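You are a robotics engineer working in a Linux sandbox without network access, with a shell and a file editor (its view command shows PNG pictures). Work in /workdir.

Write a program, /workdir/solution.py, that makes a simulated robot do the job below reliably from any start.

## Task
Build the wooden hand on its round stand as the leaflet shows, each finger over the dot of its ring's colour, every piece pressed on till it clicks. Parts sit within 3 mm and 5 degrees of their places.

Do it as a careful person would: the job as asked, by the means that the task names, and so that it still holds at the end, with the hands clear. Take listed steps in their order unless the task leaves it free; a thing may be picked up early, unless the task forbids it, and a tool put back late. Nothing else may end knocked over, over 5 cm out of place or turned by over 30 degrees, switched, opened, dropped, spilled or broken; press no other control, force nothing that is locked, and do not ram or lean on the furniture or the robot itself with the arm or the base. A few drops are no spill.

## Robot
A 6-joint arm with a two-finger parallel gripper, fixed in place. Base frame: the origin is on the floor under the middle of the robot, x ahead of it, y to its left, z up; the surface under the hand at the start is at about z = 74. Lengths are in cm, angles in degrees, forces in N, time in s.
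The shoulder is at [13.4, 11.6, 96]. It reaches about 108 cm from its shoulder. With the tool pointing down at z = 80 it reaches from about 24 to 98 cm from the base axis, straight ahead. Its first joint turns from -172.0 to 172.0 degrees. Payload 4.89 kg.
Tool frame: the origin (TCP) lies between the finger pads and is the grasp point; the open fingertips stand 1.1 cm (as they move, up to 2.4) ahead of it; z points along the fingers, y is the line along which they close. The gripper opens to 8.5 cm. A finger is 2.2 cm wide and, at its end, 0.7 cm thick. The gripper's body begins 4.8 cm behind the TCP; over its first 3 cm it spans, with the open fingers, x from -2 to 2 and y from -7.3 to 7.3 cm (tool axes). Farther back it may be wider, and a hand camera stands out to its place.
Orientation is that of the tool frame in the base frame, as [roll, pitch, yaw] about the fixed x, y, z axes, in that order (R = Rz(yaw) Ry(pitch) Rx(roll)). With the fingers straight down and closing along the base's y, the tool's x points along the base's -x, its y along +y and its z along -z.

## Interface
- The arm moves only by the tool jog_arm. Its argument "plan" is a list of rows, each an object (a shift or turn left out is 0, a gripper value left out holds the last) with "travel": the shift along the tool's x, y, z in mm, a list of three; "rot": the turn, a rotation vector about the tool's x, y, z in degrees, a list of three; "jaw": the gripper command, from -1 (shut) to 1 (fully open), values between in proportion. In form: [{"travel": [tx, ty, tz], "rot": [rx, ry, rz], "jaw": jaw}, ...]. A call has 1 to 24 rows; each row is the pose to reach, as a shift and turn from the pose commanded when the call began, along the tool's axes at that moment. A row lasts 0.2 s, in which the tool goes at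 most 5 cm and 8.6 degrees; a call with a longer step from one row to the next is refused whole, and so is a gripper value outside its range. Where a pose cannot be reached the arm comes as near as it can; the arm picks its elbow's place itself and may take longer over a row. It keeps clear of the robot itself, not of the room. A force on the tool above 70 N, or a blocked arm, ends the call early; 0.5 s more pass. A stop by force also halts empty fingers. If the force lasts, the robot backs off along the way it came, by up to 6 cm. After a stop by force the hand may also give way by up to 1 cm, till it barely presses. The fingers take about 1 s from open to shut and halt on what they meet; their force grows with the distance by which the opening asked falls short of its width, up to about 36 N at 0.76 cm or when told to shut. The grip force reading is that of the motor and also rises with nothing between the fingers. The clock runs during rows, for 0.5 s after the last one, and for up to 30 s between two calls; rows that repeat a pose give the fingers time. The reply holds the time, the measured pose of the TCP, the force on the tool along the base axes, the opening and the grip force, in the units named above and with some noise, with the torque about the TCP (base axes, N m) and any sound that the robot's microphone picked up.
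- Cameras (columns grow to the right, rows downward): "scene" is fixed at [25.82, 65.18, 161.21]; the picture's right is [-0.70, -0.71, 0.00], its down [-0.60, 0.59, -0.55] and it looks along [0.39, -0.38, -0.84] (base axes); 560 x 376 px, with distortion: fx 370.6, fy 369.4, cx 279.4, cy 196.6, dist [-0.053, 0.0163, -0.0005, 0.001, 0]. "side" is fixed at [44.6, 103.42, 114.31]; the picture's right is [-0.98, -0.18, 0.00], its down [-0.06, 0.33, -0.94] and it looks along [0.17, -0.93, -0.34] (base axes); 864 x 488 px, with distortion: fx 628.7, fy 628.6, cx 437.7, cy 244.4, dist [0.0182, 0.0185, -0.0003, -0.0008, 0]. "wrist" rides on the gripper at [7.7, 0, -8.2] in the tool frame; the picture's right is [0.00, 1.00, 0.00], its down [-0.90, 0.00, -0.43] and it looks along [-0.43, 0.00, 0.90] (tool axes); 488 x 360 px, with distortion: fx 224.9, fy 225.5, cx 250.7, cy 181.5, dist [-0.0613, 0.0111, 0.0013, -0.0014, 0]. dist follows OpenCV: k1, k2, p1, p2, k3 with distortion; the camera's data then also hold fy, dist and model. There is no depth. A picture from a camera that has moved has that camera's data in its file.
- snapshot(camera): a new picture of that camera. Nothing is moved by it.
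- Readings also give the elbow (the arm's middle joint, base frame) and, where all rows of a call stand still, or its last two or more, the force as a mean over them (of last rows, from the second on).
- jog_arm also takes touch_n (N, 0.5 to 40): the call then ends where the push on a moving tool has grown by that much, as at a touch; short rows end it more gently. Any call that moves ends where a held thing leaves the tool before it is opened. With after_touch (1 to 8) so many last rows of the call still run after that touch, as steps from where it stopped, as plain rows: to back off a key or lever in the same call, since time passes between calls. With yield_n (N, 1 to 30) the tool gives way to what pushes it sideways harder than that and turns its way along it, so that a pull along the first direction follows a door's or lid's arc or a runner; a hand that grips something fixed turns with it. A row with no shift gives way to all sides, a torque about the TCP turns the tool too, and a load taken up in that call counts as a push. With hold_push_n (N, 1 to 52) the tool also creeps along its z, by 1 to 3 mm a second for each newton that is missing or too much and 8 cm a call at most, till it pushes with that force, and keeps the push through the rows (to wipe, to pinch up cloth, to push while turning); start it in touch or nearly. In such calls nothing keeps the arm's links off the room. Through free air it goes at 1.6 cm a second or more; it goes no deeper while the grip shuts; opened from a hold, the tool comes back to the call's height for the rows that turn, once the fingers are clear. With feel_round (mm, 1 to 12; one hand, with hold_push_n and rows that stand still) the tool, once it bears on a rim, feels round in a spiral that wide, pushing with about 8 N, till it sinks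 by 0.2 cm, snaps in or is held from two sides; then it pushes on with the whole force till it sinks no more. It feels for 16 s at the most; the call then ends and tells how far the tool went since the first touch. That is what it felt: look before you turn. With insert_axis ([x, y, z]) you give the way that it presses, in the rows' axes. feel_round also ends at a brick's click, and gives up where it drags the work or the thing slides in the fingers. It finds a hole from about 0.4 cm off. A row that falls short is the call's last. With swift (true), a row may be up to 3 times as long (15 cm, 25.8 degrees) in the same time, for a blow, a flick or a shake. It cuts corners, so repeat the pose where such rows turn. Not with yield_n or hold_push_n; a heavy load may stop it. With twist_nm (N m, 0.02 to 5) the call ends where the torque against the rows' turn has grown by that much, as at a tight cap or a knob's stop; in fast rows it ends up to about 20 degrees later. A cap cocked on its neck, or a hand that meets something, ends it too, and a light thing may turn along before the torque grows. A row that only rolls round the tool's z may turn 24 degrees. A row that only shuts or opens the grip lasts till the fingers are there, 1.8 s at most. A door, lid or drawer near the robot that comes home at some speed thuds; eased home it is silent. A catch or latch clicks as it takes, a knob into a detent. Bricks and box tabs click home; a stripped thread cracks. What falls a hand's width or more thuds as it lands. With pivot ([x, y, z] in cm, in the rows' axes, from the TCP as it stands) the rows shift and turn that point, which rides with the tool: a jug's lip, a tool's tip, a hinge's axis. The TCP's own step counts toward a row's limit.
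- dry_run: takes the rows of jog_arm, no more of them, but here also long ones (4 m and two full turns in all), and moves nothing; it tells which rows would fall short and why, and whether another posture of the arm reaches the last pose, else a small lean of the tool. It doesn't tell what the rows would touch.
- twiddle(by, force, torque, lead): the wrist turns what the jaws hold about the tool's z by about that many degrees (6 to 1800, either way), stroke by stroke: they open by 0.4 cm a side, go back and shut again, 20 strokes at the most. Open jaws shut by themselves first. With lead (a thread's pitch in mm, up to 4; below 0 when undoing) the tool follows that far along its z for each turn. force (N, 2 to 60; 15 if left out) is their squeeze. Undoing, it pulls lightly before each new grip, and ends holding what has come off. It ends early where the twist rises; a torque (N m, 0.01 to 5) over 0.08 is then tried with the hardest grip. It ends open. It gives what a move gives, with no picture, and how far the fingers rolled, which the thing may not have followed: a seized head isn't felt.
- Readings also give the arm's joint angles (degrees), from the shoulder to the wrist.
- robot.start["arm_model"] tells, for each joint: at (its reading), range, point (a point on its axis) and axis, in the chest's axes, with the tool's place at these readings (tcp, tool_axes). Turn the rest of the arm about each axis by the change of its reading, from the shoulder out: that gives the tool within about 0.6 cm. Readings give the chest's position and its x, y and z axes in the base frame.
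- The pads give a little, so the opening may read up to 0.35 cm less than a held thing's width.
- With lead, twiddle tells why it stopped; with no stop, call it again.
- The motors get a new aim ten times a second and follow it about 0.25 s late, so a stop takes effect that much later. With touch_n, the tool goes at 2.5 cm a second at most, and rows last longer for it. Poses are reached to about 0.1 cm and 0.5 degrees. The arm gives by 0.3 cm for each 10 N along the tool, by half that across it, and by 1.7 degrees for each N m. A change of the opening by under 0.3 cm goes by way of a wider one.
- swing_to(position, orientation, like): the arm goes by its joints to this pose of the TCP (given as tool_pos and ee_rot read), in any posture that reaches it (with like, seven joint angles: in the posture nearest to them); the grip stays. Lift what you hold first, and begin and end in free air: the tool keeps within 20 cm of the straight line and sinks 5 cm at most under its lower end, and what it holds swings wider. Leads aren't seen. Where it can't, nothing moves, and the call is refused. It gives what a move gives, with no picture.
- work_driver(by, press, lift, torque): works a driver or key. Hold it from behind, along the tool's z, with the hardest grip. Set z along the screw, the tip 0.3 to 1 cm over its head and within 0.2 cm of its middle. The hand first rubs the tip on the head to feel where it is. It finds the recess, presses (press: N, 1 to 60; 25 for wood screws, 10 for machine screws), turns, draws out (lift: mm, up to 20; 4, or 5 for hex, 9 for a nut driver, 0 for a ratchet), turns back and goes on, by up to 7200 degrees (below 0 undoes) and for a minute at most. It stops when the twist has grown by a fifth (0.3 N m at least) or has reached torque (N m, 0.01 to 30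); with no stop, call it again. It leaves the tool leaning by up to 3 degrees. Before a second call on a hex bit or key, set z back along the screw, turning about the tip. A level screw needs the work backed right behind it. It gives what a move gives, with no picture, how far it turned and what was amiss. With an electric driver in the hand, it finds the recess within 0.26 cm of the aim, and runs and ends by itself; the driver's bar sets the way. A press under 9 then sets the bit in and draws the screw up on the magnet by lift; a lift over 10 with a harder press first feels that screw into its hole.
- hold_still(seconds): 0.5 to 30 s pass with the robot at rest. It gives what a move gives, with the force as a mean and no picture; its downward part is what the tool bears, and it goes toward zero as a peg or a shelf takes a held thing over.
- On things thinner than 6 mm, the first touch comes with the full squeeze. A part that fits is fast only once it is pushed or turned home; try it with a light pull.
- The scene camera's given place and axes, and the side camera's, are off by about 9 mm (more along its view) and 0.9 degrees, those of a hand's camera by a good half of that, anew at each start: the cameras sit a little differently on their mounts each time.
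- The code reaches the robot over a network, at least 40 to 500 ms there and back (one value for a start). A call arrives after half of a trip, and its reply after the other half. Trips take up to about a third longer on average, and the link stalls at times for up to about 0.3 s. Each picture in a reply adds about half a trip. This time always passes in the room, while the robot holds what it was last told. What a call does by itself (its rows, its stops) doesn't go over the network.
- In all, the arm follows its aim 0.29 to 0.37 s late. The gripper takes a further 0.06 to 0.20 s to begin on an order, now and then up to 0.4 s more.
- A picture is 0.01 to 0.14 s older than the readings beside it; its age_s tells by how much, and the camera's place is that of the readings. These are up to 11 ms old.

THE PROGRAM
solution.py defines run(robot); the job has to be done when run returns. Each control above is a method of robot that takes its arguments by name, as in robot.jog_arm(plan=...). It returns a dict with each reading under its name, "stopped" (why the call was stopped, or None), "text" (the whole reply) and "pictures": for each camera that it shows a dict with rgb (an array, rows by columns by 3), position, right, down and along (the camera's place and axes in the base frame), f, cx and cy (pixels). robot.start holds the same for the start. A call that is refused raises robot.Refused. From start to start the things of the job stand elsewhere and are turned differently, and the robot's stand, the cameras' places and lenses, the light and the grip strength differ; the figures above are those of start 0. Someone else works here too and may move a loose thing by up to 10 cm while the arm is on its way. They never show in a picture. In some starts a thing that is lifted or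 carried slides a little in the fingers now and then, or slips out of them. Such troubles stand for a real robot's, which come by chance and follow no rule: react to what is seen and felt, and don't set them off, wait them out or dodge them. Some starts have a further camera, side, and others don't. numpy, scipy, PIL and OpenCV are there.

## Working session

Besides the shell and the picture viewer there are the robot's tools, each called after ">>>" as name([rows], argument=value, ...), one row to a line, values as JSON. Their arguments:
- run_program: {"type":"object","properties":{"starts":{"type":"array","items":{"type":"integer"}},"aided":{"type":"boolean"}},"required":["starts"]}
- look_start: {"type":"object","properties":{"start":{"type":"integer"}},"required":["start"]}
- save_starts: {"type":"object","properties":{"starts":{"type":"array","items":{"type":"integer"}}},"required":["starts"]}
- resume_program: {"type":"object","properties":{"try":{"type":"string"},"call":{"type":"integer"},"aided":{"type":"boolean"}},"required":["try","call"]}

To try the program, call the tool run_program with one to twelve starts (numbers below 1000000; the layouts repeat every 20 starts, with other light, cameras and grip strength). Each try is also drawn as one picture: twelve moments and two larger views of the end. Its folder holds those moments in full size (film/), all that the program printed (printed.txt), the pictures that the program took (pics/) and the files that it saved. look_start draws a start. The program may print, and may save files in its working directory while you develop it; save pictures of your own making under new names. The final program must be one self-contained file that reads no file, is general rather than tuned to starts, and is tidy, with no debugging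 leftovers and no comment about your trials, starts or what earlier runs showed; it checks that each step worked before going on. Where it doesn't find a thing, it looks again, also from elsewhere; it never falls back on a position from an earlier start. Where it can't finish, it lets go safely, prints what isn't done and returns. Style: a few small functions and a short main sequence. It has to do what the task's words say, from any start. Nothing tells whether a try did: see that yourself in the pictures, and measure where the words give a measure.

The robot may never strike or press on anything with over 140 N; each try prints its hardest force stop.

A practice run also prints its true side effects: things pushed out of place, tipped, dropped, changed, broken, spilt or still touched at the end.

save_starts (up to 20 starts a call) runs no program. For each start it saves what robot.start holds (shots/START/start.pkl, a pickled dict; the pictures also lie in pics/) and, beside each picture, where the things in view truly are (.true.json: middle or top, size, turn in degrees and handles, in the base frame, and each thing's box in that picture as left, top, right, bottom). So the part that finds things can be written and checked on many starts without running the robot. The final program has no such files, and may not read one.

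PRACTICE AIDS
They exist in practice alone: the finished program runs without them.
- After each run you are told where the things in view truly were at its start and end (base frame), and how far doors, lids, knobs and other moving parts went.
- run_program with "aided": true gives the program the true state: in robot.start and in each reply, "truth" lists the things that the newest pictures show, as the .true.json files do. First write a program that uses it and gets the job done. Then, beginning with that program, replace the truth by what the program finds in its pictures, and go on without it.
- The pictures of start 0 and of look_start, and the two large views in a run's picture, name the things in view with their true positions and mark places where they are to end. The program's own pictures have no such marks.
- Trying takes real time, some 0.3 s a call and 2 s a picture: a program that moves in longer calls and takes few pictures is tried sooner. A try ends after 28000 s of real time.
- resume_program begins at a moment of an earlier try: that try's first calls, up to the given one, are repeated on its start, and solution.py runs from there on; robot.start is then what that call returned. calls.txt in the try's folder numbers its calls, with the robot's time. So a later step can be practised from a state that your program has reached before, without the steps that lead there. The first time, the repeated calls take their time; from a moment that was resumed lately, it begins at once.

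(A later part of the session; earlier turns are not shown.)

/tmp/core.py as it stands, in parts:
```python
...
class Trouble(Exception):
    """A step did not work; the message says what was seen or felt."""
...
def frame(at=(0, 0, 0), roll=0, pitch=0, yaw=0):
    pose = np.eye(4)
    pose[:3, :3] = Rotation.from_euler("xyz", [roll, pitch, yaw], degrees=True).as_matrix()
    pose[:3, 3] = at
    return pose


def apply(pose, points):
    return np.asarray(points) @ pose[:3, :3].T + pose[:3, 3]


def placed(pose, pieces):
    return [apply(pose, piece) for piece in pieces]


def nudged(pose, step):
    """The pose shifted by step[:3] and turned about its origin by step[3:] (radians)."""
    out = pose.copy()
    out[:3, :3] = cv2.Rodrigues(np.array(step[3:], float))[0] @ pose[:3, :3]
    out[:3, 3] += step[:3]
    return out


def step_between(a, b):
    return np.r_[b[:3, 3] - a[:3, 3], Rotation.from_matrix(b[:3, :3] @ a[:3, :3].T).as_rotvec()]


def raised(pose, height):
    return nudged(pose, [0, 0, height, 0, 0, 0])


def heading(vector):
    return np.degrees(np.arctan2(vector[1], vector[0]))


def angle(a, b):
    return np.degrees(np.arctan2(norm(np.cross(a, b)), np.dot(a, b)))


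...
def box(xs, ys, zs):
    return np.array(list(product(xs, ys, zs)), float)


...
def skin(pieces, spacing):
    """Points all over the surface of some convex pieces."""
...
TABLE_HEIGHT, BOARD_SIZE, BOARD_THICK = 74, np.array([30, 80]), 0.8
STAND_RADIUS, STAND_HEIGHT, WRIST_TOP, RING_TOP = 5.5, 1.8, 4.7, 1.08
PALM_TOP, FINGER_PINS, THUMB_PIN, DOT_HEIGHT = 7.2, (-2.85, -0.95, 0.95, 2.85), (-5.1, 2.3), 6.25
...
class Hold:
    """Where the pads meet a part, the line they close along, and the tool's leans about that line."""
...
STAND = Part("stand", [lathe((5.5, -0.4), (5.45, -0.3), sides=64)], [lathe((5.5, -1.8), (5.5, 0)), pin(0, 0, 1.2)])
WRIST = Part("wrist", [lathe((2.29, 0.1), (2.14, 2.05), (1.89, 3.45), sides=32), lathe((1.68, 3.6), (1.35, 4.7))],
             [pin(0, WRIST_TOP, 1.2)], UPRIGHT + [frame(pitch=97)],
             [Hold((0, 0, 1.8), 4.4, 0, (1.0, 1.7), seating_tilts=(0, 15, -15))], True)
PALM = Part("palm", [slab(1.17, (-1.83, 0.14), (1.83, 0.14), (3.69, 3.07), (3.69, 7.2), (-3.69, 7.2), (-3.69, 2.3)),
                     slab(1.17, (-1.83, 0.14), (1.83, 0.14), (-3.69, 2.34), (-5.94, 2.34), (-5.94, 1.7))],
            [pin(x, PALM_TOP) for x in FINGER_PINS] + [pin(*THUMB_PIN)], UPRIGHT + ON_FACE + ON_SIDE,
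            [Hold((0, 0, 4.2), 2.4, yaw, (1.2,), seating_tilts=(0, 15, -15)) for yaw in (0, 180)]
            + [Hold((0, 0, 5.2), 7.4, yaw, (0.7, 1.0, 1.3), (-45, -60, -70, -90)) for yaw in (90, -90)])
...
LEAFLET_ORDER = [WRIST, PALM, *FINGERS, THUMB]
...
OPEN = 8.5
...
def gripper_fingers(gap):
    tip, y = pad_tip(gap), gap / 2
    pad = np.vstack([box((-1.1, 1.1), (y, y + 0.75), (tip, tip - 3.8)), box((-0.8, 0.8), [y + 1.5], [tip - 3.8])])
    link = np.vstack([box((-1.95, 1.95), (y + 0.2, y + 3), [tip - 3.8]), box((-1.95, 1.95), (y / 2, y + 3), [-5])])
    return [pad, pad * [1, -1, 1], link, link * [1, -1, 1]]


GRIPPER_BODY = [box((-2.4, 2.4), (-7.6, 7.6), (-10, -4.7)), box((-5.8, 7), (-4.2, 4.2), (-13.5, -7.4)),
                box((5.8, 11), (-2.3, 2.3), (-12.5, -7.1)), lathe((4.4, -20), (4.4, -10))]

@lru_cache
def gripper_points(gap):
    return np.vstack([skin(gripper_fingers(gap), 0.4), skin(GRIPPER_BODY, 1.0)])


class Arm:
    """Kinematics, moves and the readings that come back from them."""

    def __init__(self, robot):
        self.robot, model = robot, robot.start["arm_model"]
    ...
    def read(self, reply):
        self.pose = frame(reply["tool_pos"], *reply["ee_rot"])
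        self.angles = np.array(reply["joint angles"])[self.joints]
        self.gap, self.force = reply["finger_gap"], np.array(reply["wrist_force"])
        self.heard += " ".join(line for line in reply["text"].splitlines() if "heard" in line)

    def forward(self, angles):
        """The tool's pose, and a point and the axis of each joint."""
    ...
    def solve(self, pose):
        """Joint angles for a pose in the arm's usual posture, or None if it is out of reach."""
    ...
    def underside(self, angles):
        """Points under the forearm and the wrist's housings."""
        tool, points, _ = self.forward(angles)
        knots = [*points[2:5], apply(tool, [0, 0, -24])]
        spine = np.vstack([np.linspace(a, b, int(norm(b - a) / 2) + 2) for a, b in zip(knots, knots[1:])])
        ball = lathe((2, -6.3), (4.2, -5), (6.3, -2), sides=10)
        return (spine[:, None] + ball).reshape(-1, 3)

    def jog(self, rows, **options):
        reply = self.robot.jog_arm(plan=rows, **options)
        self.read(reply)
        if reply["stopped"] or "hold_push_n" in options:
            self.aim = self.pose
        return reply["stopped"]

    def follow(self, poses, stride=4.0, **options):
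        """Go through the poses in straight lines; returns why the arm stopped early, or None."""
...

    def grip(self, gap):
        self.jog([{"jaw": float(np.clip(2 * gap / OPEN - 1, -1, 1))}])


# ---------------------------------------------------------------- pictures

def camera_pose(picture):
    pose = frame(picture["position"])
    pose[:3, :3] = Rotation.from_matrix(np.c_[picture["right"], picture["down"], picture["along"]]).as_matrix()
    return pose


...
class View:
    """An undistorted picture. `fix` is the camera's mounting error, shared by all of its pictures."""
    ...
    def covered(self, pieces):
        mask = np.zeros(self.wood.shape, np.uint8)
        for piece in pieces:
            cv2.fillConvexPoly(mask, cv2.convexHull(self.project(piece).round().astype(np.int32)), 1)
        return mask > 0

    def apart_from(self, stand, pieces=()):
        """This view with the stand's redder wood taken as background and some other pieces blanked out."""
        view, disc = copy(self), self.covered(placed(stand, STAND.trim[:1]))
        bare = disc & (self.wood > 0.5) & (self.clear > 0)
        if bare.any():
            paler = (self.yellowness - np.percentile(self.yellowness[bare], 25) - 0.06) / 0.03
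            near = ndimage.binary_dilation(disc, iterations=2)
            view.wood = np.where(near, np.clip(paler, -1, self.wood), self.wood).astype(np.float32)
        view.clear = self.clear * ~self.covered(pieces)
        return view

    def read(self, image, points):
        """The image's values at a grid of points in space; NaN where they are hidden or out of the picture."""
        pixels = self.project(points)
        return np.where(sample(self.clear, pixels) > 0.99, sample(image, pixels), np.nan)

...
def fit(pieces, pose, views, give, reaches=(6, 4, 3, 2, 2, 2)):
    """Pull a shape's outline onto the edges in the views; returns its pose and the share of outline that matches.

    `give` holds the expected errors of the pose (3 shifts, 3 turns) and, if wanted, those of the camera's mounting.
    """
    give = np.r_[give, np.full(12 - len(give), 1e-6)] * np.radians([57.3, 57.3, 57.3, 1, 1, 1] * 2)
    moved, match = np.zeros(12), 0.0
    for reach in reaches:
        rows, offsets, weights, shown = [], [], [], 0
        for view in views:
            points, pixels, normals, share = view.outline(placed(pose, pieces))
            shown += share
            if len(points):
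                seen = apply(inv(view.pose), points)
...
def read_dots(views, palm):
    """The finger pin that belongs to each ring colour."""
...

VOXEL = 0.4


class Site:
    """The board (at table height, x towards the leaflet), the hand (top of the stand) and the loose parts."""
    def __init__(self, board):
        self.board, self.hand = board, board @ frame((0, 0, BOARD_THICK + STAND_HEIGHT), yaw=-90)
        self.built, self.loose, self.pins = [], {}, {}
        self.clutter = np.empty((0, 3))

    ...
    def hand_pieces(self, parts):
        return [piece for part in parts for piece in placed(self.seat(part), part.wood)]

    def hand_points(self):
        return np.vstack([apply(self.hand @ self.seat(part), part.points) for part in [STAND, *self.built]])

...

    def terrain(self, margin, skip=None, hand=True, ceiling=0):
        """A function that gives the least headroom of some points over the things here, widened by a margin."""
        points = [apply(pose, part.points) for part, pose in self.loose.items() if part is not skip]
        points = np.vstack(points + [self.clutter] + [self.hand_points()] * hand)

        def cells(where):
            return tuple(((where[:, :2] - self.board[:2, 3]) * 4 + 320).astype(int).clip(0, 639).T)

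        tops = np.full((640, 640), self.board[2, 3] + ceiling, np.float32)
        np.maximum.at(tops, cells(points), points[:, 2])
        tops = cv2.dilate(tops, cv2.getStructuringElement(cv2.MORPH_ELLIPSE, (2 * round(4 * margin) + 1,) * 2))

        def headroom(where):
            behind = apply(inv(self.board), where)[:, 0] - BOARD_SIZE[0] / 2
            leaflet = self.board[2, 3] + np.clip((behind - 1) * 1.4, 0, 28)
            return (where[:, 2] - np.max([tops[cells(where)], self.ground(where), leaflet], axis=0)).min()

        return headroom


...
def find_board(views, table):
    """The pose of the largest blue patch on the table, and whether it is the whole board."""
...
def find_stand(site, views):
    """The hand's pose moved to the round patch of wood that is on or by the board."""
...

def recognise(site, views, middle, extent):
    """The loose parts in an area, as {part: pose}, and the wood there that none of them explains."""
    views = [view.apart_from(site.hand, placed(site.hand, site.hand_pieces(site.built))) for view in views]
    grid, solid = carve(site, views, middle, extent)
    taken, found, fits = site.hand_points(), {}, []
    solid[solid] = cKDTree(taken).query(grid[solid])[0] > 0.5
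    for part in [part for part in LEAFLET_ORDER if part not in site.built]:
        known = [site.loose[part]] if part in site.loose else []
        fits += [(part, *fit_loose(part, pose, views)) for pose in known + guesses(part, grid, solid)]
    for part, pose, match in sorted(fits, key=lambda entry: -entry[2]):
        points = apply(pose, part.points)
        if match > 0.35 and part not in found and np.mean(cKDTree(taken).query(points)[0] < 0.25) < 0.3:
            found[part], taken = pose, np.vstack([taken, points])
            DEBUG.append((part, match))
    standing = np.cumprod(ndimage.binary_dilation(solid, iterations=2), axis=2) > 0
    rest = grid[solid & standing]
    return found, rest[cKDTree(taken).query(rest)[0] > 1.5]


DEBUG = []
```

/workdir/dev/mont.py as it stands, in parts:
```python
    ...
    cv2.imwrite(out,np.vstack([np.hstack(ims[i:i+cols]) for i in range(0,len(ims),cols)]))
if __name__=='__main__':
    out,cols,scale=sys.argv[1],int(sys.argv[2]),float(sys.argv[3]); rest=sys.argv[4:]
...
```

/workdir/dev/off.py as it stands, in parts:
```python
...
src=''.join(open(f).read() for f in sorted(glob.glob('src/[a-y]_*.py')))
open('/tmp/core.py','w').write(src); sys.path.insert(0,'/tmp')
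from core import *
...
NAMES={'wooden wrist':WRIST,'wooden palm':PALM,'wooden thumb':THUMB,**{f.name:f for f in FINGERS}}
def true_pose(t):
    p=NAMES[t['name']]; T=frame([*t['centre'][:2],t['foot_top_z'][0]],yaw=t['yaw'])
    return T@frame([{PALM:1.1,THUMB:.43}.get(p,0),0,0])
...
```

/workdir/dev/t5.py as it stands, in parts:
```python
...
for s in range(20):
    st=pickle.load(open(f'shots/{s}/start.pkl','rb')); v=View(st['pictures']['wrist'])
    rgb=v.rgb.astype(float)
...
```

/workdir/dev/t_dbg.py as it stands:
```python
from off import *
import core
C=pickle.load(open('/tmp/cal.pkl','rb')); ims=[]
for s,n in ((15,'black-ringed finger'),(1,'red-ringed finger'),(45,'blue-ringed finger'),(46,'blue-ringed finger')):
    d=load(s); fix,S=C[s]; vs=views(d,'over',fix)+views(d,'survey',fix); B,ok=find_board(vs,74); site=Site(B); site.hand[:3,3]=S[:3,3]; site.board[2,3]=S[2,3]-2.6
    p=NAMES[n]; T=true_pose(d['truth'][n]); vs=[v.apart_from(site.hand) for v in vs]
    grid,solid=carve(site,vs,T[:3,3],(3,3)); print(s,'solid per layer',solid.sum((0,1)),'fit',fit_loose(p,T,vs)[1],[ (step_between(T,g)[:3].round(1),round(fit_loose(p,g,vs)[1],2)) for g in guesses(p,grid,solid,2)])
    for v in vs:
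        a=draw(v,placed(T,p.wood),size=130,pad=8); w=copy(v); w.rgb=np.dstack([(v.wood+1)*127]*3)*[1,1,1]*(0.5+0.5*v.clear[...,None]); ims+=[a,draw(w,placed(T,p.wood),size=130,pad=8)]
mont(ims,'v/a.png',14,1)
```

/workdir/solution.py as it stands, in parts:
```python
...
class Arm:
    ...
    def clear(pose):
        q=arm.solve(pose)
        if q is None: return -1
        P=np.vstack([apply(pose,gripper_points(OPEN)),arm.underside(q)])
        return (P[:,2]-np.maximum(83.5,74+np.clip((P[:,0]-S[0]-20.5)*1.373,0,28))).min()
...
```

```bash
cd /workdir; python3 - <<'EOF'
s=open('src/b_parts.py').read()
s=s.replace("[Hold((0, 0, 1.8), 4.4, 0, (1.0, 1.7), seating_tilts=(0, 15, -15))], True)","""[Hold((0, 0, 1.8), 4.4, 0, (1.0, 1.7), seating_tilts=(0, 15, -15)),
              Hold((0, 0, 4.1), 2.95, 0, (2.0,), (0,), (0,))], True)""")
s=s.replace("[Hold((0, 0, 4.2), 2.4, yaw, (1.2,), seating_tilts=(0, 15, -15)) for yaw in (0, 180)]","[Hold((x, 0, 4.6), 2.4, yaw, (0.8, 1.9), seating_tilts=(0, 15, -15)) for x in (0, -2, 2) for yaw in (0, 180)]")
open('src/b_parts.py','w').write(s)
s=open('src/e_site.py').read()
s=s.replace("def terrain(self, margin, skip=None, hand=True, ceiling=0):","def terrain(self, margin, skip=None, hand=True, clutter=True, ceiling=0):")
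s=s.replace("points = np.vstack(points + [self.clutter] + [self.hand_points()] * hand)","points = np.vstack([NOTHING] + points + [self.clutter] * clutter + [self.hand_points()] * hand)")
s=s.replace("self.clutter = np.empty((0, 3))","self.clutter, self.blocked = NOTHING, []")
s=s.replace("VOXEL = 0.4\n","VOXEL, NOTHING = 0.4, np.empty((0, 3))\n")
s=s.replace("def recognise(site, views, middle, extent):","def recognise(site, views, middle, extent, least):").replace("match > 0.35 and part","match > least and part")
s=s.replace("            DEBUG.append((part, match))\n","            note('seen', part.name, match, pose) #DEV\n").replace("DEBUG = []\n","")
open('src/e_site.py','w').write(s)
s=open('src/c_arm.py').read()
s=s.replace('''    def grip(self, gap):''','''    def move(self, poses, **options):
        stopped = self.follow(poses, **options)
        if stopped:
            raise Trouble(f"the move stopped early: {stopped}")

    def settle(self, pose):
        """Creep to a pose by the readings."""
        for _ in range(4):
            miss = step_between(self.pose, pose)
            if norm(miss[:2]) < 0.04:
                break
            self.move([nudged(self.aim, 0.7 * miss)])

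    def grip(self, gap):''')
open('src/c_arm.py','w').write(s)
EOF
cat > src/f_rig.py <<'EOF'
# ---------------------------------------------------------------- getting about and looking

CEILING = 9.5  # no loose part stands higher than this over the table
CLOSE = [(18, 38), (21, 38), (25, 33), (22, 18), (28, 15), (34, 10)]  # camera distance, angle from the vertical
FAR = [(34, 33), (38, 30), (42, 20)]
OVERHEAD = [(52, 10), (48, 18), (44, 28), (44, 38)]


class Rig:
    """The arm with its camera, at work on a site. `part` is what it holds, `held` that part's pose in the tool."""

    def __init__(self, robot):
        self.robot, self.arm, self.fix = robot, Arm(robot), np.eye(4)
        self.mount = inv(self.arm.pose) @ camera_pose(robot.start["pictures"]["wrist"])
        self.site, self.part, self.held = None, None, None

    def load(self):
        """The held part's points in the tool frame."""
        return apply(self.held, self.part.points[::5]) if self.part else NOTHING

    def room(self, headroom, pose, points):
        """The headroom of points on the tool and of the forearm; below zero if the pose is out of reach."""
        room = headroom(apply(pose, points))
        angles = self.arm.solve(pose) if room > 0 else None
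        return -1 if angles is None else min(room, headroom(self.arm.underside(angles)))

    def travel(self, goal):
        """Rise, then go over everything on the table to the goal, or to the lowest safe place above it."""
        arm, headroom = self.arm, self.site.terrain(2, clutter=False, ceiling=CEILING)
        end = arm.solve(goal)
        if end is None:
            raise Trouble("a pose is out of reach")
        route = np.linspace(arm.angles, end, int(max(abs(end - arm.angles) / [2.2, 2.2, 3, 6, 6, 7])) + 2)
        poses = [arm.aim] + [arm.forward(angles)[0] for angles in route[1:-1]] + [goal]
        lifts = [max(0, 1 - headroom(np.vstack([apply(pose, gripper_points(round(arm.gap, 1))), arm.underside(angles),
                                                apply(raised(pose, -1.2), self.load())])))
                 for pose, angles in zip(poses, route)]
        path = list(map(raised, poses, ndimage.maximum_filter1d(lifts, 3)))
        for leg in (path[:1], path[1:], [raised(goal, lifts[-1])]):
            if norm(step_between(arm.aim, leg[-1]) * [1, 1, 1, 20, 20, 20]) > 0.3 or len(leg) > 1:
                arm.move(leg)

    def snap(self):
        picture = self.robot.snapshot(camera="wrist")["pictures"]["wrist"]
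        note('snap', picture, self.arm.pose, self.arm.gap, self.fix) #DEV
        gripper = gripper_fingers(self.arm.gap) + [box((-2.2, 2.2), (-7.3, 7.3), (-6, -4.8))]
        return View(picture, self.fix, placed(self.arm.pose, gripper))

    def viewpoint(self, target, azimuth, distance, slant):
        """The tool pose that shows the target a little above the picture's middle, clear of the fingers."""
        camera = frame(target, pitch=180 - slant, yaw=azimuth) @ frame((0, 0, -distance))
        lean = slant + distance / 5 - angle(self.mount[:3, 2], (0, 0, 1))
        return frame(camera[:3, 3], pitch=180 - lean, yaw=azimuth) @ frame(-self.mount[:3, 3])

    def look(self, target, ranges, count=3, spread=75):
        """Pictures of a point from several sides, each from the first of the ranges that is free and in reach."""
        headroom, hand = self.site.terrain(2, clutter=False, ceiling=CEILING), self.site.terrain(0.5, clutter=False)
        points, poses = np.vstack([gripper_points(round(self.arm.gap, 1)), self.load()]), []
        for turn in range(-spread, spread + 1, 15):
            for distance, slant in ranges:
                pose = self.viewpoint(target, heading(target) + turn, distance, slant)
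                sight = np.linspace(target, apply(pose, self.mount[:3, 3]), 40)
                if hand(sight[norm(sight - target, axis=1) > 7]) > 0 and self.room(headroom, pose, points) > 1:
                    poses.append(pose)
                    break
        if not poses:
            raise Trouble(f"there is no place to look at {np.round(target)} from")
        chosen = np.linspace(0, len(poses) - 1, count) if count > 1 else [len(poses) // 2]
        poses = [poses[round(k)] for k in chosen]
        if angle(poses[-1][:3, 1], self.arm.pose[:3, 1]) < angle(poses[0][:3, 1], self.arm.pose[:3, 1]):
            poses.reverse()
        views = []
        for pose in poses:
            self.travel(pose)
            views.append(self.snap())
        return views


def find_site(rig):
    """Find the board, first by the fixed camera and then from above."""
    fixed = View(rig.robot.snapshot(camera="scene")["pictures"]["scene"], np.eye(4))
    guesses = [find_board([fixed], TABLE_HEIGHT)[0]] + [frame((65, y, TABLE_HEIGHT)) for y in (0, 40, -40)]
    for guess in guesses:
        for _ in range(2):
            if guess is None or not 45 < norm(guess[:2, 3]) < 100:
                break
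            rig.site = Site(frame(guess[:3, 3]))
            views = rig.look(guess[:3, 3] - [6, 0, 0], OVERHEAD, 1, 15)
            guess, whole = find_board(views, TABLE_HEIGHT)
            if whole:
                rig.site = Site(guess)
                return
    raise Trouble("the board is nowhere to be seen")


def calibrate(rig):
    """Fit the stand's place and the hand camera's mounting error together, from pictures all round the stand."""
    site = rig.site
    for _ in range(3):
        views = rig.look(site.hand[:3, 3], OVERHEAD, 1, 15)
        site.hand = find_stand(site, views)
        middle = site.hand[:3, 3]
        views += rig.look(middle, [(19, 30), (22, 30), (26, 20)], 3, 120)
        views += rig.look(middle, [(22, 5), (26, 10)], 2, 45) + rig.look(middle, [(22, 48), (26, 45), (30, 35)], 1)
        rig.fix[:] = np.eye(4)
        hand, _ = fit(STAND.wood, site.hand, views, [2, 2, 1, 0.01, 0.01, 0.01] + [0.7] * 6, (16, 12, 8, 6, 4, 3, 2, 2, 2))
        worst = min(fit(STAND.wood, hand, [view], [0.01], (2,))[1] for view in views)
        note('calibrated', worst, hand, rig.fix) #DEV
        if worst > 0.45:
            site.hand, site.board[2, 3] = hand, hand[2, 3] - STAND_HEIGHT - BOARD_THICK
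            return
    raise Trouble("the stand is not clearly seen")


def fit_hand(site, hand, views, give, reaches=(6, 4, 3, 2, 2, 2)):
    """The hand's pose near a guess: by the stand's rim until the palm is on, then by the parts themselves."""
    if PALM not in site.built:
        views = [view.apart_from(None, placed(hand, site.hand_pieces(site.built))) for view in views]
        return fit(STAND.wood, hand, views, [give, give, 0.02, 0.01, 0.01, 0.01], reaches)
    views = [view.apart_from(hand) for view in views]
    return fit(site.hand_pieces(site.built), hand, views, [give, give, 0.02, 0.01, 0.01, 10 * give], reaches)


def survey(rig, wide=False):
    """Look the table over and bring the site up to date."""
    site = rig.site
    views = rig.look(apply(site.board, [-6, 0, 0]), OVERHEAD, 1, 15)
    for spot in [(-20, -36), (-5, -32), (-25, 0), (-5, 32), (-20, 36)] if wide else [(-7, -16), (-7, 16)]:
        views += rig.look(apply(site.board, [*spot, 1.5]), FAR, 3, 90)
    board, whole = find_board(views, site.board[2, 3])
    site.board = board if whole else site.board
    moved = find_stand(site, views)
    tries = [site.hand] + [moved @ frame(yaw=yaw) for yaw in (range(0, 360, 20) if PALM in site.built else [0])]
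    site.hand, match = max((fit_hand(site, hand, views, 1) for hand in tries), key=lambda found: found[1])
    note('surveyed hand', match, site.hand) #DEV
    site.loose, site.clutter = recognise(site, views, apply(site.board, [-12, 0, 0]), (32, 56 if wide else 48), 0.35)


def locate(rig, part):
    """The part's exact pose from close by; the table is searched again whenever it is not where it was."""
    site, surveys = rig.site, 0
    for _ in range(6):
        if part not in site.loose:
            if surveys == 3:
                break
            survey(rig, wide=surveys > 0)
            surveys += 1
            continue
        middle = apply(site.loose[part], part.middle)
        found, _ = recognise(site, rig.look(middle, CLOSE), middle, (14, 14), 0.5)
        del site.loose[part]
        site.loose.update(found)
        if part in found and norm(apply(found[part], part.middle) - middle) < 3:
            return found[part]
    raise Trouble(f"the {part.name} is nowhere to be seen")


EOF
cat > src/g_plan.py <<'EOF'
# ---------------------------------------------------------------- choosing a grasp

@dataclass
class Grasp:
    """A way to take a part: its pose (a round part's is turned to suit), the tool's, and the pose in the tool."""
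    hold: Hold
    tilt: float
    pose: np.ndarray
    tool: np.ndarray
    held: np.ndarray
    opening: float = OPEN


def backed_off(tool):
    return tool @ frame((0, 0, -3))


def gripped(held, hold):
    """A part's pose in the tool once the pads have centred it and laid it flat between them."""
    contact = apply(held, hold.contact) * [1, 0, 1]
    held = nudged(held, [0, 0, 0, *np.cross(held[:3, :3] @ frame(yaw=hold.yaw)[:3, 1], (0, 1, 0))])
    return nudged(held, [*(contact - apply(held, hold.contact)), 0, 0, 0])


def grasps(part, pose):
    """Every grasp that comes from above with the pads about level; the deepest and straightest come first."""
    level = heading(pose[2, :2])
    poses = [pose @ frame(yaw=level + spin) for spin in range(0, 360, 15)] if part.round else [pose]
    ranked = []
    for hold, roll in product(part.holds, (0, 10, -10)):
        for (i, tilt), (j, depth) in product(enumerate(hold.tilts), enumerate(hold.depths)):
            offset = frame(hold.contact, roll, 180 - tilt, hold.yaw) @ frame((0, 0, -depth))
            held = gripped(inv(offset), hold)
            for turned in poses:
                tool = turned @ offset
                if tool[2, 2] < -0.4 and abs(tool[2, 1]) < 0.35:
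                    twist = abs((heading(tool[:3, 1]) - heading(tool[:3, 3]) + 90) % 360 - 180)
                    cost = i + j + part.holds.index(hold) + abs(roll) + 10 * abs(tool[2, 1]) + twist / 100
                    ranked.append((cost, Grasp(hold, tilt, turned, tool, held)))
    return [grasp for _, grasp in sorted(ranked, key=lambda entry: entry[0])]


def can_work_at(rig, headroom, tool, gaps):
    """Whether the gripper fits at a pose and on its way there, and the arm can lift from it."""
    gripper = np.vstack([gripper_points(round(gap, 1)) for gap in gaps])
    return (all(rig.room(headroom, pose, gripper) > 0.12 for pose in (tool, backed_off(tool)))
            and rig.arm.solve(raised(tool, 12)) is not None)


def seat_for(rig, part, held, gaps):
    """The part's seat, turned if the part is round, such that the gripper can bring it there."""
    site = rig.site
    loose, hand = site.terrain(0.5, part, hand=False, clutter=False), site.terrain(0, part, clutter=False)
    for spin in (90, 45, 135, 0, 180, -45, -135) if part is WRIST else (0, 180) if part.round else (0,):
        seat = site.seat(part) @ frame(yaw=spin)
        tool = site.hand @ seat @ inv(held)
        if can_work_at(rig, loose, tool, gaps) and rig.room(hand, tool, body_points()) > 0:
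            return seat
    return None


def spot_for(rig, part, held, gaps, rests):
    """A free place on the table before the board where the part can be put down in one of these attitudes."""
    site = rig.site
    headroom, crowd = site.terrain(1.5, part), site.terrain(6, part)
    near = site.loose.get(part, rig.arm.pose)[:3, 3]
    spots = apply(site.board, box((-21, -26), range(-30, 31, 6), [0]))
    for spot in sorted(spots, key=lambda point: norm(point - near))[:]:
        for rest in rests if crowd(spot[None]) > -1.5 else ():
            pose = frame(spot, yaw=heading(spot)) @ rest
            pose = nudged(pose, [*(spot - apply(pose, part.middle))[:2], spot[2] - apply(pose, part.points)[:, 2].min(), 0, 0, 0])
            if can_work_at(rig, headroom, pose @ inv(held), gaps):
                return pose
    return None


def standing_attitudes(held):
    """Upright, turned so that the tool points away from the robot, or as nearly so as may be."""
    facing = heading(inv(held)[:3, 1]) - 90
    return [frame(yaw=turn - facing) for turn in (0, 40, -40, 80, -80, 120, -120)]


def lying_attitudes(pose):
    """Lying as now, but with the top end towards the robot."""
    level = pose.copy()
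    level[:3, 3] = 0
    return [frame(yaw=180 + turn - heading(pose[:3, 2])) @ level for turn in (0, 30, -30, 60, -60)]


def choose(rig, part, pose):
    """A grasp and where it takes the part: to its seat if one can, else upright to a free spot, else lying."""
    site = rig.site
    on_seat = norm(pose[:3, 3] - (site.hand @ site.seat(part))[:3, 3]) < 1.6
    options = [grasp for grasp in grasps(part, pose)
               if all(norm(step_between(grasp.tool, tool) * [1, 1, 1, 1.5, 1.5, 1.5]) > 0.6 for tool in site.blocked)]
    for aim, (play, margin) in product(("seat", "upright", "lying"), ((2.0, 1.0), (1.4, 0.5), (0.9, 0.25))):
        headroom, hopeless = site.terrain(margin, part, hand=not on_seat, clutter=margin > 0.3), set()
        for grasp in options:
            grasp.opening = min(OPEN, grasp.hold.width + play)
            gaps, key = (grasp.opening, grasp.hold.width), id(grasp.held)
            if key in hopeless or aim == "seat" and grasp.tilt not in grasp.hold.seating_tilts:
                continue
            if can_work_at(rig, headroom, grasp.tool, gaps):
                if aim == "seat":
                    target = seat_for(rig, part, grasp.held, gaps)
                else:
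                    attitudes = standing_attitudes(grasp.held) if aim == "upright" else lying_attitudes(grasp.pose)
                    target = spot_for(rig, part, grasp.held, gaps, attitudes)
                if target is not None:
                    note('chose', part.name, aim, grasp.hold.contact, grasp.hold.yaw, grasp.tilt, margin, grasp.tool) #DEV
                    return grasp, target, aim == "seat"
                hopeless.add(key)
    raise Trouble(f"the gripper does not fit round the {part.name}")


EOF
cat > src/h_act.py <<'EOF'
# ---------------------------------------------------------------- handling the parts

def see_held(rig, give):
    """Bring the held part's pose in the tool up to date; it may have slid down between the pads."""
    view, pose = rig.snap().apart_from(rig.site.hand), rig.arm.pose @ rig.held
    spread = [give, give, 0.5, 20 * give, 20 * give, 20 * give]
    fits = [fit(rig.part.wood, raised(pose, -slide), [view], spread, (4, 3, 2, 2, 2)) for slide in np.arange(0, 3, 0.4)]
    found, match = max(fits, key=lambda entry: entry[1])
    note('in hand', match, step_between(pose, found), found) #DEV
    if match > 0.4:
        rig.held = inv(rig.arm.pose) @ found


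def pick(rig, part, grasp):
    arm, site = rig.arm, rig.site
    arm.grip(grasp.opening)
    rig.travel(backed_off(grasp.tool))
    match = fit(part.wood, grasp.pose, [rig.snap().apart_from(site.hand)], [0.1], (3, 2))[1]
    note('hover', match) #DEV
    if match < 0.2:
        raise Trouble(f"the {part.name} is no longer where it was")
    if arm.follow([backed_off(grasp.tool), grasp.tool], touch_n=3):
        short = norm(arm.pose[:3, 3] - grasp.tool[:3, 3])
        arm.move([raised(arm.aim, 0.2)])
        if short > 0.3:
            site.blocked.append(grasp.tool)
            raise Trouble(f"the gripper touched something {short:.1f} cm short of the {part.name}")
    arm.grip(0)
    note('gripped', arm.gap, arm.force, step_between(grasp.tool, arm.pose)) #DEV
    if abs(arm.gap - grasp.hold.width) > 0.45:
        gap = arm.gap
        arm.grip(grasp.opening)
        raise Trouble(f"the fingers shut to {gap:.1f} cm on the {part.name}")
    rig.part, rig.held = part, gripped(inv(arm.pose) @ grasp.pose, grasp.hold)
    del site.loose[part]
    rig.travel(arm.aim)
    see_held(rig, 0.05)


def let_go(rig, opening):
    rig.arm.grip(opening)
    rig.part = None
    rig.arm.move([backed_off(rig.arm.aim)], touch_n=4)


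def put_down(rig, spot, opening):
    arm, part = rig.arm, rig.part
    rig.travel(spot @ inv(rig.held))
    see_held(rig, 0.25)
    tool = spot @ inv(rig.held)
    arm.move([raised(tool, arm.aim[2, 3] - tool[2, 3])])
    if not arm.follow([raised(tool, 0.6)], touch_n=2):
        arm.follow([raised(tool, -1)], stride=0.08, touch_n=1.5)
    note('put down', arm.force, step_between(tool, arm.pose)) #DEV
    let_go(rig, opening)
    rig.site.loose[part] = spot


def track_hand(rig):
    """With a part held over it, check that the hand is where it was; if not, look for it."""
    site = rig.site
    held = placed(rig.arm.pose @ rig.held, rig.part.wood + rig.part.trim)
    hand, match = fit_hand(site, site.hand, [rig.snap().apart_from(None, held)], 0.02, (3, 2, 2))
    note('track', match, step_between(site.hand, hand)) #DEV
    if match < 0.25:
        raise Trouble("the hand is no longer where it was")


def press_on(rig, seat, opening):
    """Lower the held part onto its pin, feeling round for the hole if need be, until it clicks."""
    arm, site, part = rig.arm, rig.site, rig.part
    rig.travel(site.hand @ seat @ inv(rig.held))
    track_hand(rig)
    tool = site.hand @ seat @ inv(rig.held)
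    down = (tool[:3, :3].T @ [0, 0, -1]).tolist()
    arm.heard = ""
    if not arm.follow([raised(tool, 2.8)], touch_n=2.5):
        note('above', step_between(tool, arm.pose)) #DEV
        arm.settle(raised(tool, 2.8))
        note('settled', step_between(tool, arm.pose)) #DEV
        arm.follow([raised(arm.aim, -3.2)], stride=0.25, touch_n=2.5)
    note('touched', arm.heard, arm.force, step_between(tool, arm.pose)) #DEV
    if arm.pose[2, 3] - tool[2, 3] > 4.2:
        raise Trouble(f"the {part.name} met something well above its pin")
    for push, spiral in ((12, 3), (18, 5)):
        if "snap" not in arm.heard and arm.gap > 0.8:
            stopped = arm.jog([{}] * 10, hold_push_n=push, insert_axis=down, feel_round=spiral)
            note('felt', arm.heard, arm.force, step_between(tool, arm.pose), str(stopped)[:150]) #DEV
    if "snap" not in arm.heard:
        raise Trouble(f"the {part.name} did not click")
    site.built.append(part)
    let_go(rig, opening)


def inspect(rig, part):
    """Look at the part just pressed on; it counts as loose again if it is clearly off its place."""
    site, seat = rig.site, rig.site.seat(part)
    views = rig.look(apply(site.hand @ seat, part.middle), CLOSE)
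    site.hand, hand_match = fit_hand(site, site.hand, views, 0.5)
    others = placed(site.hand, site.hand_pieces(site.built[:-1]))
    pose, match = fit(part.wood, site.hand @ seat, [view.apart_from(site.hand, others) for view in views], [0.3] * 3 + [4] * 3)
    off = step_between(site.hand @ seat, pose)
    note('inspected', part.name, hand_match, match, off, site.hand) #DEV
    if part is PALM:
        site.pins, doubt = read_dots(views, pose)
        note('dots', str(site.pins), doubt) #DEV


def recover(rig):
    """After a trouble: put down what is still held, open the hand and lift it clear."""
    arm = rig.arm
    if rig.part and arm.gap > 0.8:
        rig.travel(arm.aim)
        see_held(rig, 0.25)
        gaps = (min(OPEN, arm.gap + 2), arm.gap)
        spot = spot_for(rig, rig.part, rig.held, gaps, standing_attitudes(rig.held))
        if spot is not None:
            put_down(rig, spot, gaps[0])
        survey(rig)
    elif rig.part:
        rig.part = None
        rig.travel(arm.aim)
        arm.read(rig.robot.hold_still(seconds=4))
    rig.travel(arm.aim)
    arm.grip(OPEN)


def build_in(rig, part):
    """Get one part onto its pin, standing it up first if need be and starting over after any trouble."""
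    for _ in range(9):
        try:
            grasp, target, final = choose(rig, part, locate(rig, part))
            pick(rig, part, grasp)
            if final:
                press_on(rig, target, grasp.opening)
            else:
                put_down(rig, target, grasp.opening)
            rig.travel(rig.arm.aim)
            rig.arm.grip(OPEN)
            if final:
                inspect(rig, part)
                return
        except Trouble as trouble:
            print(f"{part.name}: {trouble}")
            recover(rig)
    raise Trouble(f"the {part.name} could not be put on")


def run(robot):
    rig = Rig(robot)
    note('rig', rig) #DEV
    try:
        find_site(rig)
        calibrate(rig)
        for part in LEAFLET_ORDER:
            build_in(rig, part)
            print(f"{part.name}: clicked on")
    except Trouble as trouble:
        print(f"Stopped: {trouble}")
    rig.travel(rig.viewpoint(rig.site.hand[:3, 3] - [10, 0, 0], 0, 45, 25))
EOF
python3 - <<'EOF'
s=open('/workdir/src/c_arm.py').read()
s=s.replace('''@lru_cache
def gripper_points(gap):
    return np.vstack([skin(gripper_fingers(gap), 0.4), skin(GRIPPER_BODY, 1.0)])
''','''@lru_cache
def body_points():
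    return skin(GRIPPER_BODY, 1.0)


@lru_cache
def gripper_points(gap):
    return np.vstack([skin(gripper_fingers(gap), 0.4), body_points()])
''')
open('/workdir/src/c_arm.py','w').write(s)
s=open('/workdir/src/d_vision.py').read()
s=s.replace('''        view, disc = copy(self), self.covered(placed(stand, STAND.trim[:1]))
''','''        view, disc = copy(self), self.covered([] if stand is None else placed(stand, STAND.trim[:1]))
''')
s=s.replace("give = np.r_[give, np.full(12 - len(give), 1e-6)]","give = np.r_[give * (6 if len(give) == 1 else 1), [1e-6] * 6][:12]")
open('/workdir/src/d_vision.py','w').write(s)
EOF
cat > dev/tail_dev.py <<'EOF'


import pickle, time as _time, traceback
_LOG=[]; _ST={}
def _fmt(a):
    if isinstance(a,np.ndarray):
        if a.shape==(4,4): return str(np.r_[a[:3,3].round(2),Rotation.from_matrix(a[:3,:3]).as_euler('xyz',degrees=True).round(1)].tolist()).replace(' ','')
        if a.shape==(6,): return str(np.r_[a[:3].round(2),np.degrees(a[3:]).round(1)].tolist()).replace(' ','')
        return str(a.round(1).tolist()).replace(' ','')
    return f'{a:.2f}' if isinstance(a,(float,np.floating)) else str(a)
def note(tag,*a):
    if tag=='rig': _ST['rig']=a[0]; return
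    if 'f' not in _ST: return
    if tag=='snap':
        r=_ST['rig']; s=r.site
        _LOG.append(dict(pic=a[0],pose=a[1],gap=a[2],fix=a[3].copy(),call=_ST['n'],hand=s.hand.copy(),board=s.board.copy(),built=[p.name for p in s.built],pins=dict(s.pins),loose={p.name:v for p,v in s.loose.items()},part=r.part and r.part.name,held=r.held,truth=dict(_ST['truth']))); return
    _ST['f'].write(f"[{_ST['n']} p{len(_LOG)} t{_ST['t']:.0f}] {tag} "+' '.join(map(_fmt,a))+'\n'); _ST['f'].flush()
class _Spy:
    def __init__(s,r): s._r=r; s.start=r.start; s.Refused=r.Refused
    def __getattr__(s,n):
        def call(**k):
            rep=getattr(s._r,n)(**k); _ST['n']+=1; _ST['t']=rep.get('clock',_ST['t'])
            for t in rep.get('truth') or []:
                _ST['truth'][t['name']]=t
            h=[l for l in rep['text'].splitlines() if 'heard' in l]
            if h or (rep.get('stopped') and 'touch' not in rep['stopped']): note('   >',n,h,str(rep.get('stopped'))[:140],str(rep.get('tool_pos')),str(rep.get('finger_gap')))
            return rep
        return call
_run=run; _print=print
def print(*a):
    note('PRINT',*a)
    if 'clicked on' not in str(a[0]): _print(*[str(x)[:160] for x in a])
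def run(robot):
    _ST.update(f=open('notes.txt','w'),n=0,t=0,truth={}); t0=_time.process_time()
    try: _run(_Spy(robot))
    except Exception: note('CRASH',traceback.format_exc()); _print('CRASH',traceback.format_exc()[-300:])
    _print('built',len(_ST['rig'].site.built),'cpu',round(_time.process_time()-t0))
    pickle.dump(dict(log=_LOG,start={k:v for k,v in robot.start.items() if k!='pictures'}),open('log.pkl','wb'))
EOF
cat > dev/build.sh <<'EOF'
#!/bin/bash
cd /workdir
if [ "$1" = clean ]; then cat src/[a-y]_*.py | grep -v '#DEV' > solution.py; else cat src/[a-y]_*.py dev/tail_dev.py > solution.py; fi
python3 -m py_compile solution.py && wc -l solution.py
EOF
chmod +x dev/build.sh; dev/build.sh
python3 - <<'EOF'
s=open('/workdir/dev/off.py').read()
s=s.replace("open('/tmp/core.py','w').write(src)","open('/tmp/core.py','w').write(src+open('dev/tail_dev.py').read())")
s+='''import core
class _Out:
    def write(s,t): sys.stdout.write(t)
    def flush(s): pass
def verbose(on=True):
    if on: core._ST.update(f=_Out(),n=0,t=0,truth={})
    else: core._ST.pop('f',None)
print=core._print
'''
open('/workdir/dev/off.py','w').write(s)
EOF
cd dev; cat > t_plan.py <<'EOF'
from off import *
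import json
class R: pass
def rig_for(s):
    r=R(); r.start=pickle.load(open(f'shots/{s}/start.pkl','rb')); rig=Rig(r); tr={}
    for f in glob.glob(f'shots/{s}/pics/*.true.json'):
        for t in json.load(open(f))['things']: tr[t['name']]=t
    S=np.array(tr['black-ringed finger']['centre'][:2])+(3.5,-15)
    site=rig.site=Site(frame((S[0]+5,S[1],74))); site.hand[:2,3]=S; site.pins=dict(zip(('red','black','green','blue'),FINGER_PINS))
    for n,p in NAMES.items():
        if n in tr and tr[n]['tilt']<20: site.loose[p]=true_pose(tr[n])
    return rig
if __name__=='__main__':
  for s in range(20):
    rig=rig_for(s); site=rig.site; out=f'{s}:'; t=time.time()
    for p in LEAFLET_ORDER:
        if p in site.loose:
            try:
                g,T,final=choose(rig,p,site.loose[p]); out+=f" {p.name[:3]}:{'S' if final else 'MOVE'} h{p.holds.index(g.hold)} t{g.tilt} d{apply(g.held,g.hold.contact)[2]:.1f} o{g.opening-g.hold.width:.1f} |"
            except Trouble as e: out+=f' {p.name[:3]}:FAIL |'
            del site.loose[p]
        site.built.append(p)
    print(out.replace(' h0 t0','').replace(' o2.0',''),round(time.time()-t))
EOF
python3 t_plan.py
```

```text
1074 solution.py
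0: wri:S d1.0 | pal:S d0.8 | bla:S d1.3 | gre:S d1.3 | red:S d1.3 | blu:S d1.3 | thu:S h0 t20 d1.3 | 1
1: wri:S h0 t15 d1.0 | pal:S h1 t0 d0.8 | bla:S d1.3 | gre:S d1.3 | red:S d1.3 | blu:S d1.3 o1.4 | thu:MOVE h0 t-15 d1.3 | 3
2: wri:S d1.0 | pal:S d0.8 | bla:S d1.3 | gre:S d1.3 | red:S d1.3 | blu:S d1.3 | thu:S h0 t20 d1.3 | 1
3: wri:S d1.0 | pal:S d0.8 | bla:S d1.3 | gre:S d1.3 | red:S d1.3 | blu:S d1.3 | thu:S h0 t20 d1.3 | 1
4: wri:S d1.0 | pal:S d0.8 | bla:S d1.3 | gre:S d1.3 | red:S d1.3 | blu:S d1.3 | 1
5: wri:S d1.0 | pal:S h1 t0 d1.9 | bla:S d1.3 | gre:S d1.3 | red:S d1.3 | blu:S d1.3 | thu:MOVE d1.3 | 1
6: wri:S d1.0 | pal:S d0.8 | bla:S d1.3 | gre:S d1.3 | red:S d1.3 | blu:S d1.3 | thu:S h1 t-35 d1.3 | 1
7: wri:S d1.0 | pal:S d0.8 | bla:S d1.3 | gre:S d1.3 | red:S d1.3 | blu:S d1.3 | thu:S h0 t20 d1.3 | 1
8: wri:S d1.0 | pal:S d0.8 | bla:S d1.3 | gre:S d1.3 | red:S d1.3 | blu:S d1.3 | thu:MOVE h0 t10 d1.3 | 5
9: wri:S d1.0 | pal:S d0.8 | bla:S d1.3 | gre:S d1.3 | red:S d1.3 | blu:S d1.3 | thu:S h0 t20 d1.3 | 1
10: wri:S d1.0 | pal:S h1 t15 d0.8 | bla:S d1.3 | gre:S d1.3 | red:S d1.3 | blu:S d1.3 | thu:MOVE d1.3 | 2
11: wri:S d1.0 | pal:S d0.8 | bla:S d1.3 | gre:S d1.3 | red:S d1.3 | blu:S d1.3 | thu:MOVE d1.3 | 2
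12: wri:S d1.0 | pal:S d0.8 | bla:S d1.3 | gre:S d1.3 | red:S d1.3 | blu:S d1.3 | thu:S h0 t20 d1.3 o1.4 | 1
13: wri:S d1.0 | pal:S d0.8 | bla:S d1.3 | gre:S d1.3 | red:S d1.3 | blu:S d1.3 | thu:S h0 t20 d1.3 | 1
14: wri:S d1.0 | pal:S d0.8 | bla:S d1.3 | gre:S d1.3 | red:S d1.3 | blu:MOVE h0 t15 d1.3 | thu:S h0 t20 d1.3 | 3
15: wri:S d1.0 | pal:S d0.8 | bla:S d1.3 | gre:S d1.3 | red:S d1.3 | blu:S d1.3 | thu:S h0 t20 d1.3 | 1
16: wri:S d1.0 | pal:S d0.8 | bla:S d1.3 | gre:S d1.3 | red:S d1.3 | blu:S d1.3 | thu:MOVE h0 t10 d1.3 | 2
17: wri:S d1.0 | pal:S d0.8 | bla:S d1.3 | gre:S d1.3 | red:S d1.3 | blu:S d1.3 | thu:MOVE h0 t-30 d1.3 | 3
18: wri:S d1.0 | pal:S h1 t0 d0.8 | bla:S d1.3 | gre:S d1.3 | red:S d1.3 | blu:S d1.3 | thu:MOVE d1.3 | 2
19: wri:S d1.0 | pal:S d0.8 | bla:S d1.3 | gre:S d1.3 | red:S d1.3 | blu:S d1.3 | thu:S h0 t20 d1.3 | 1
```

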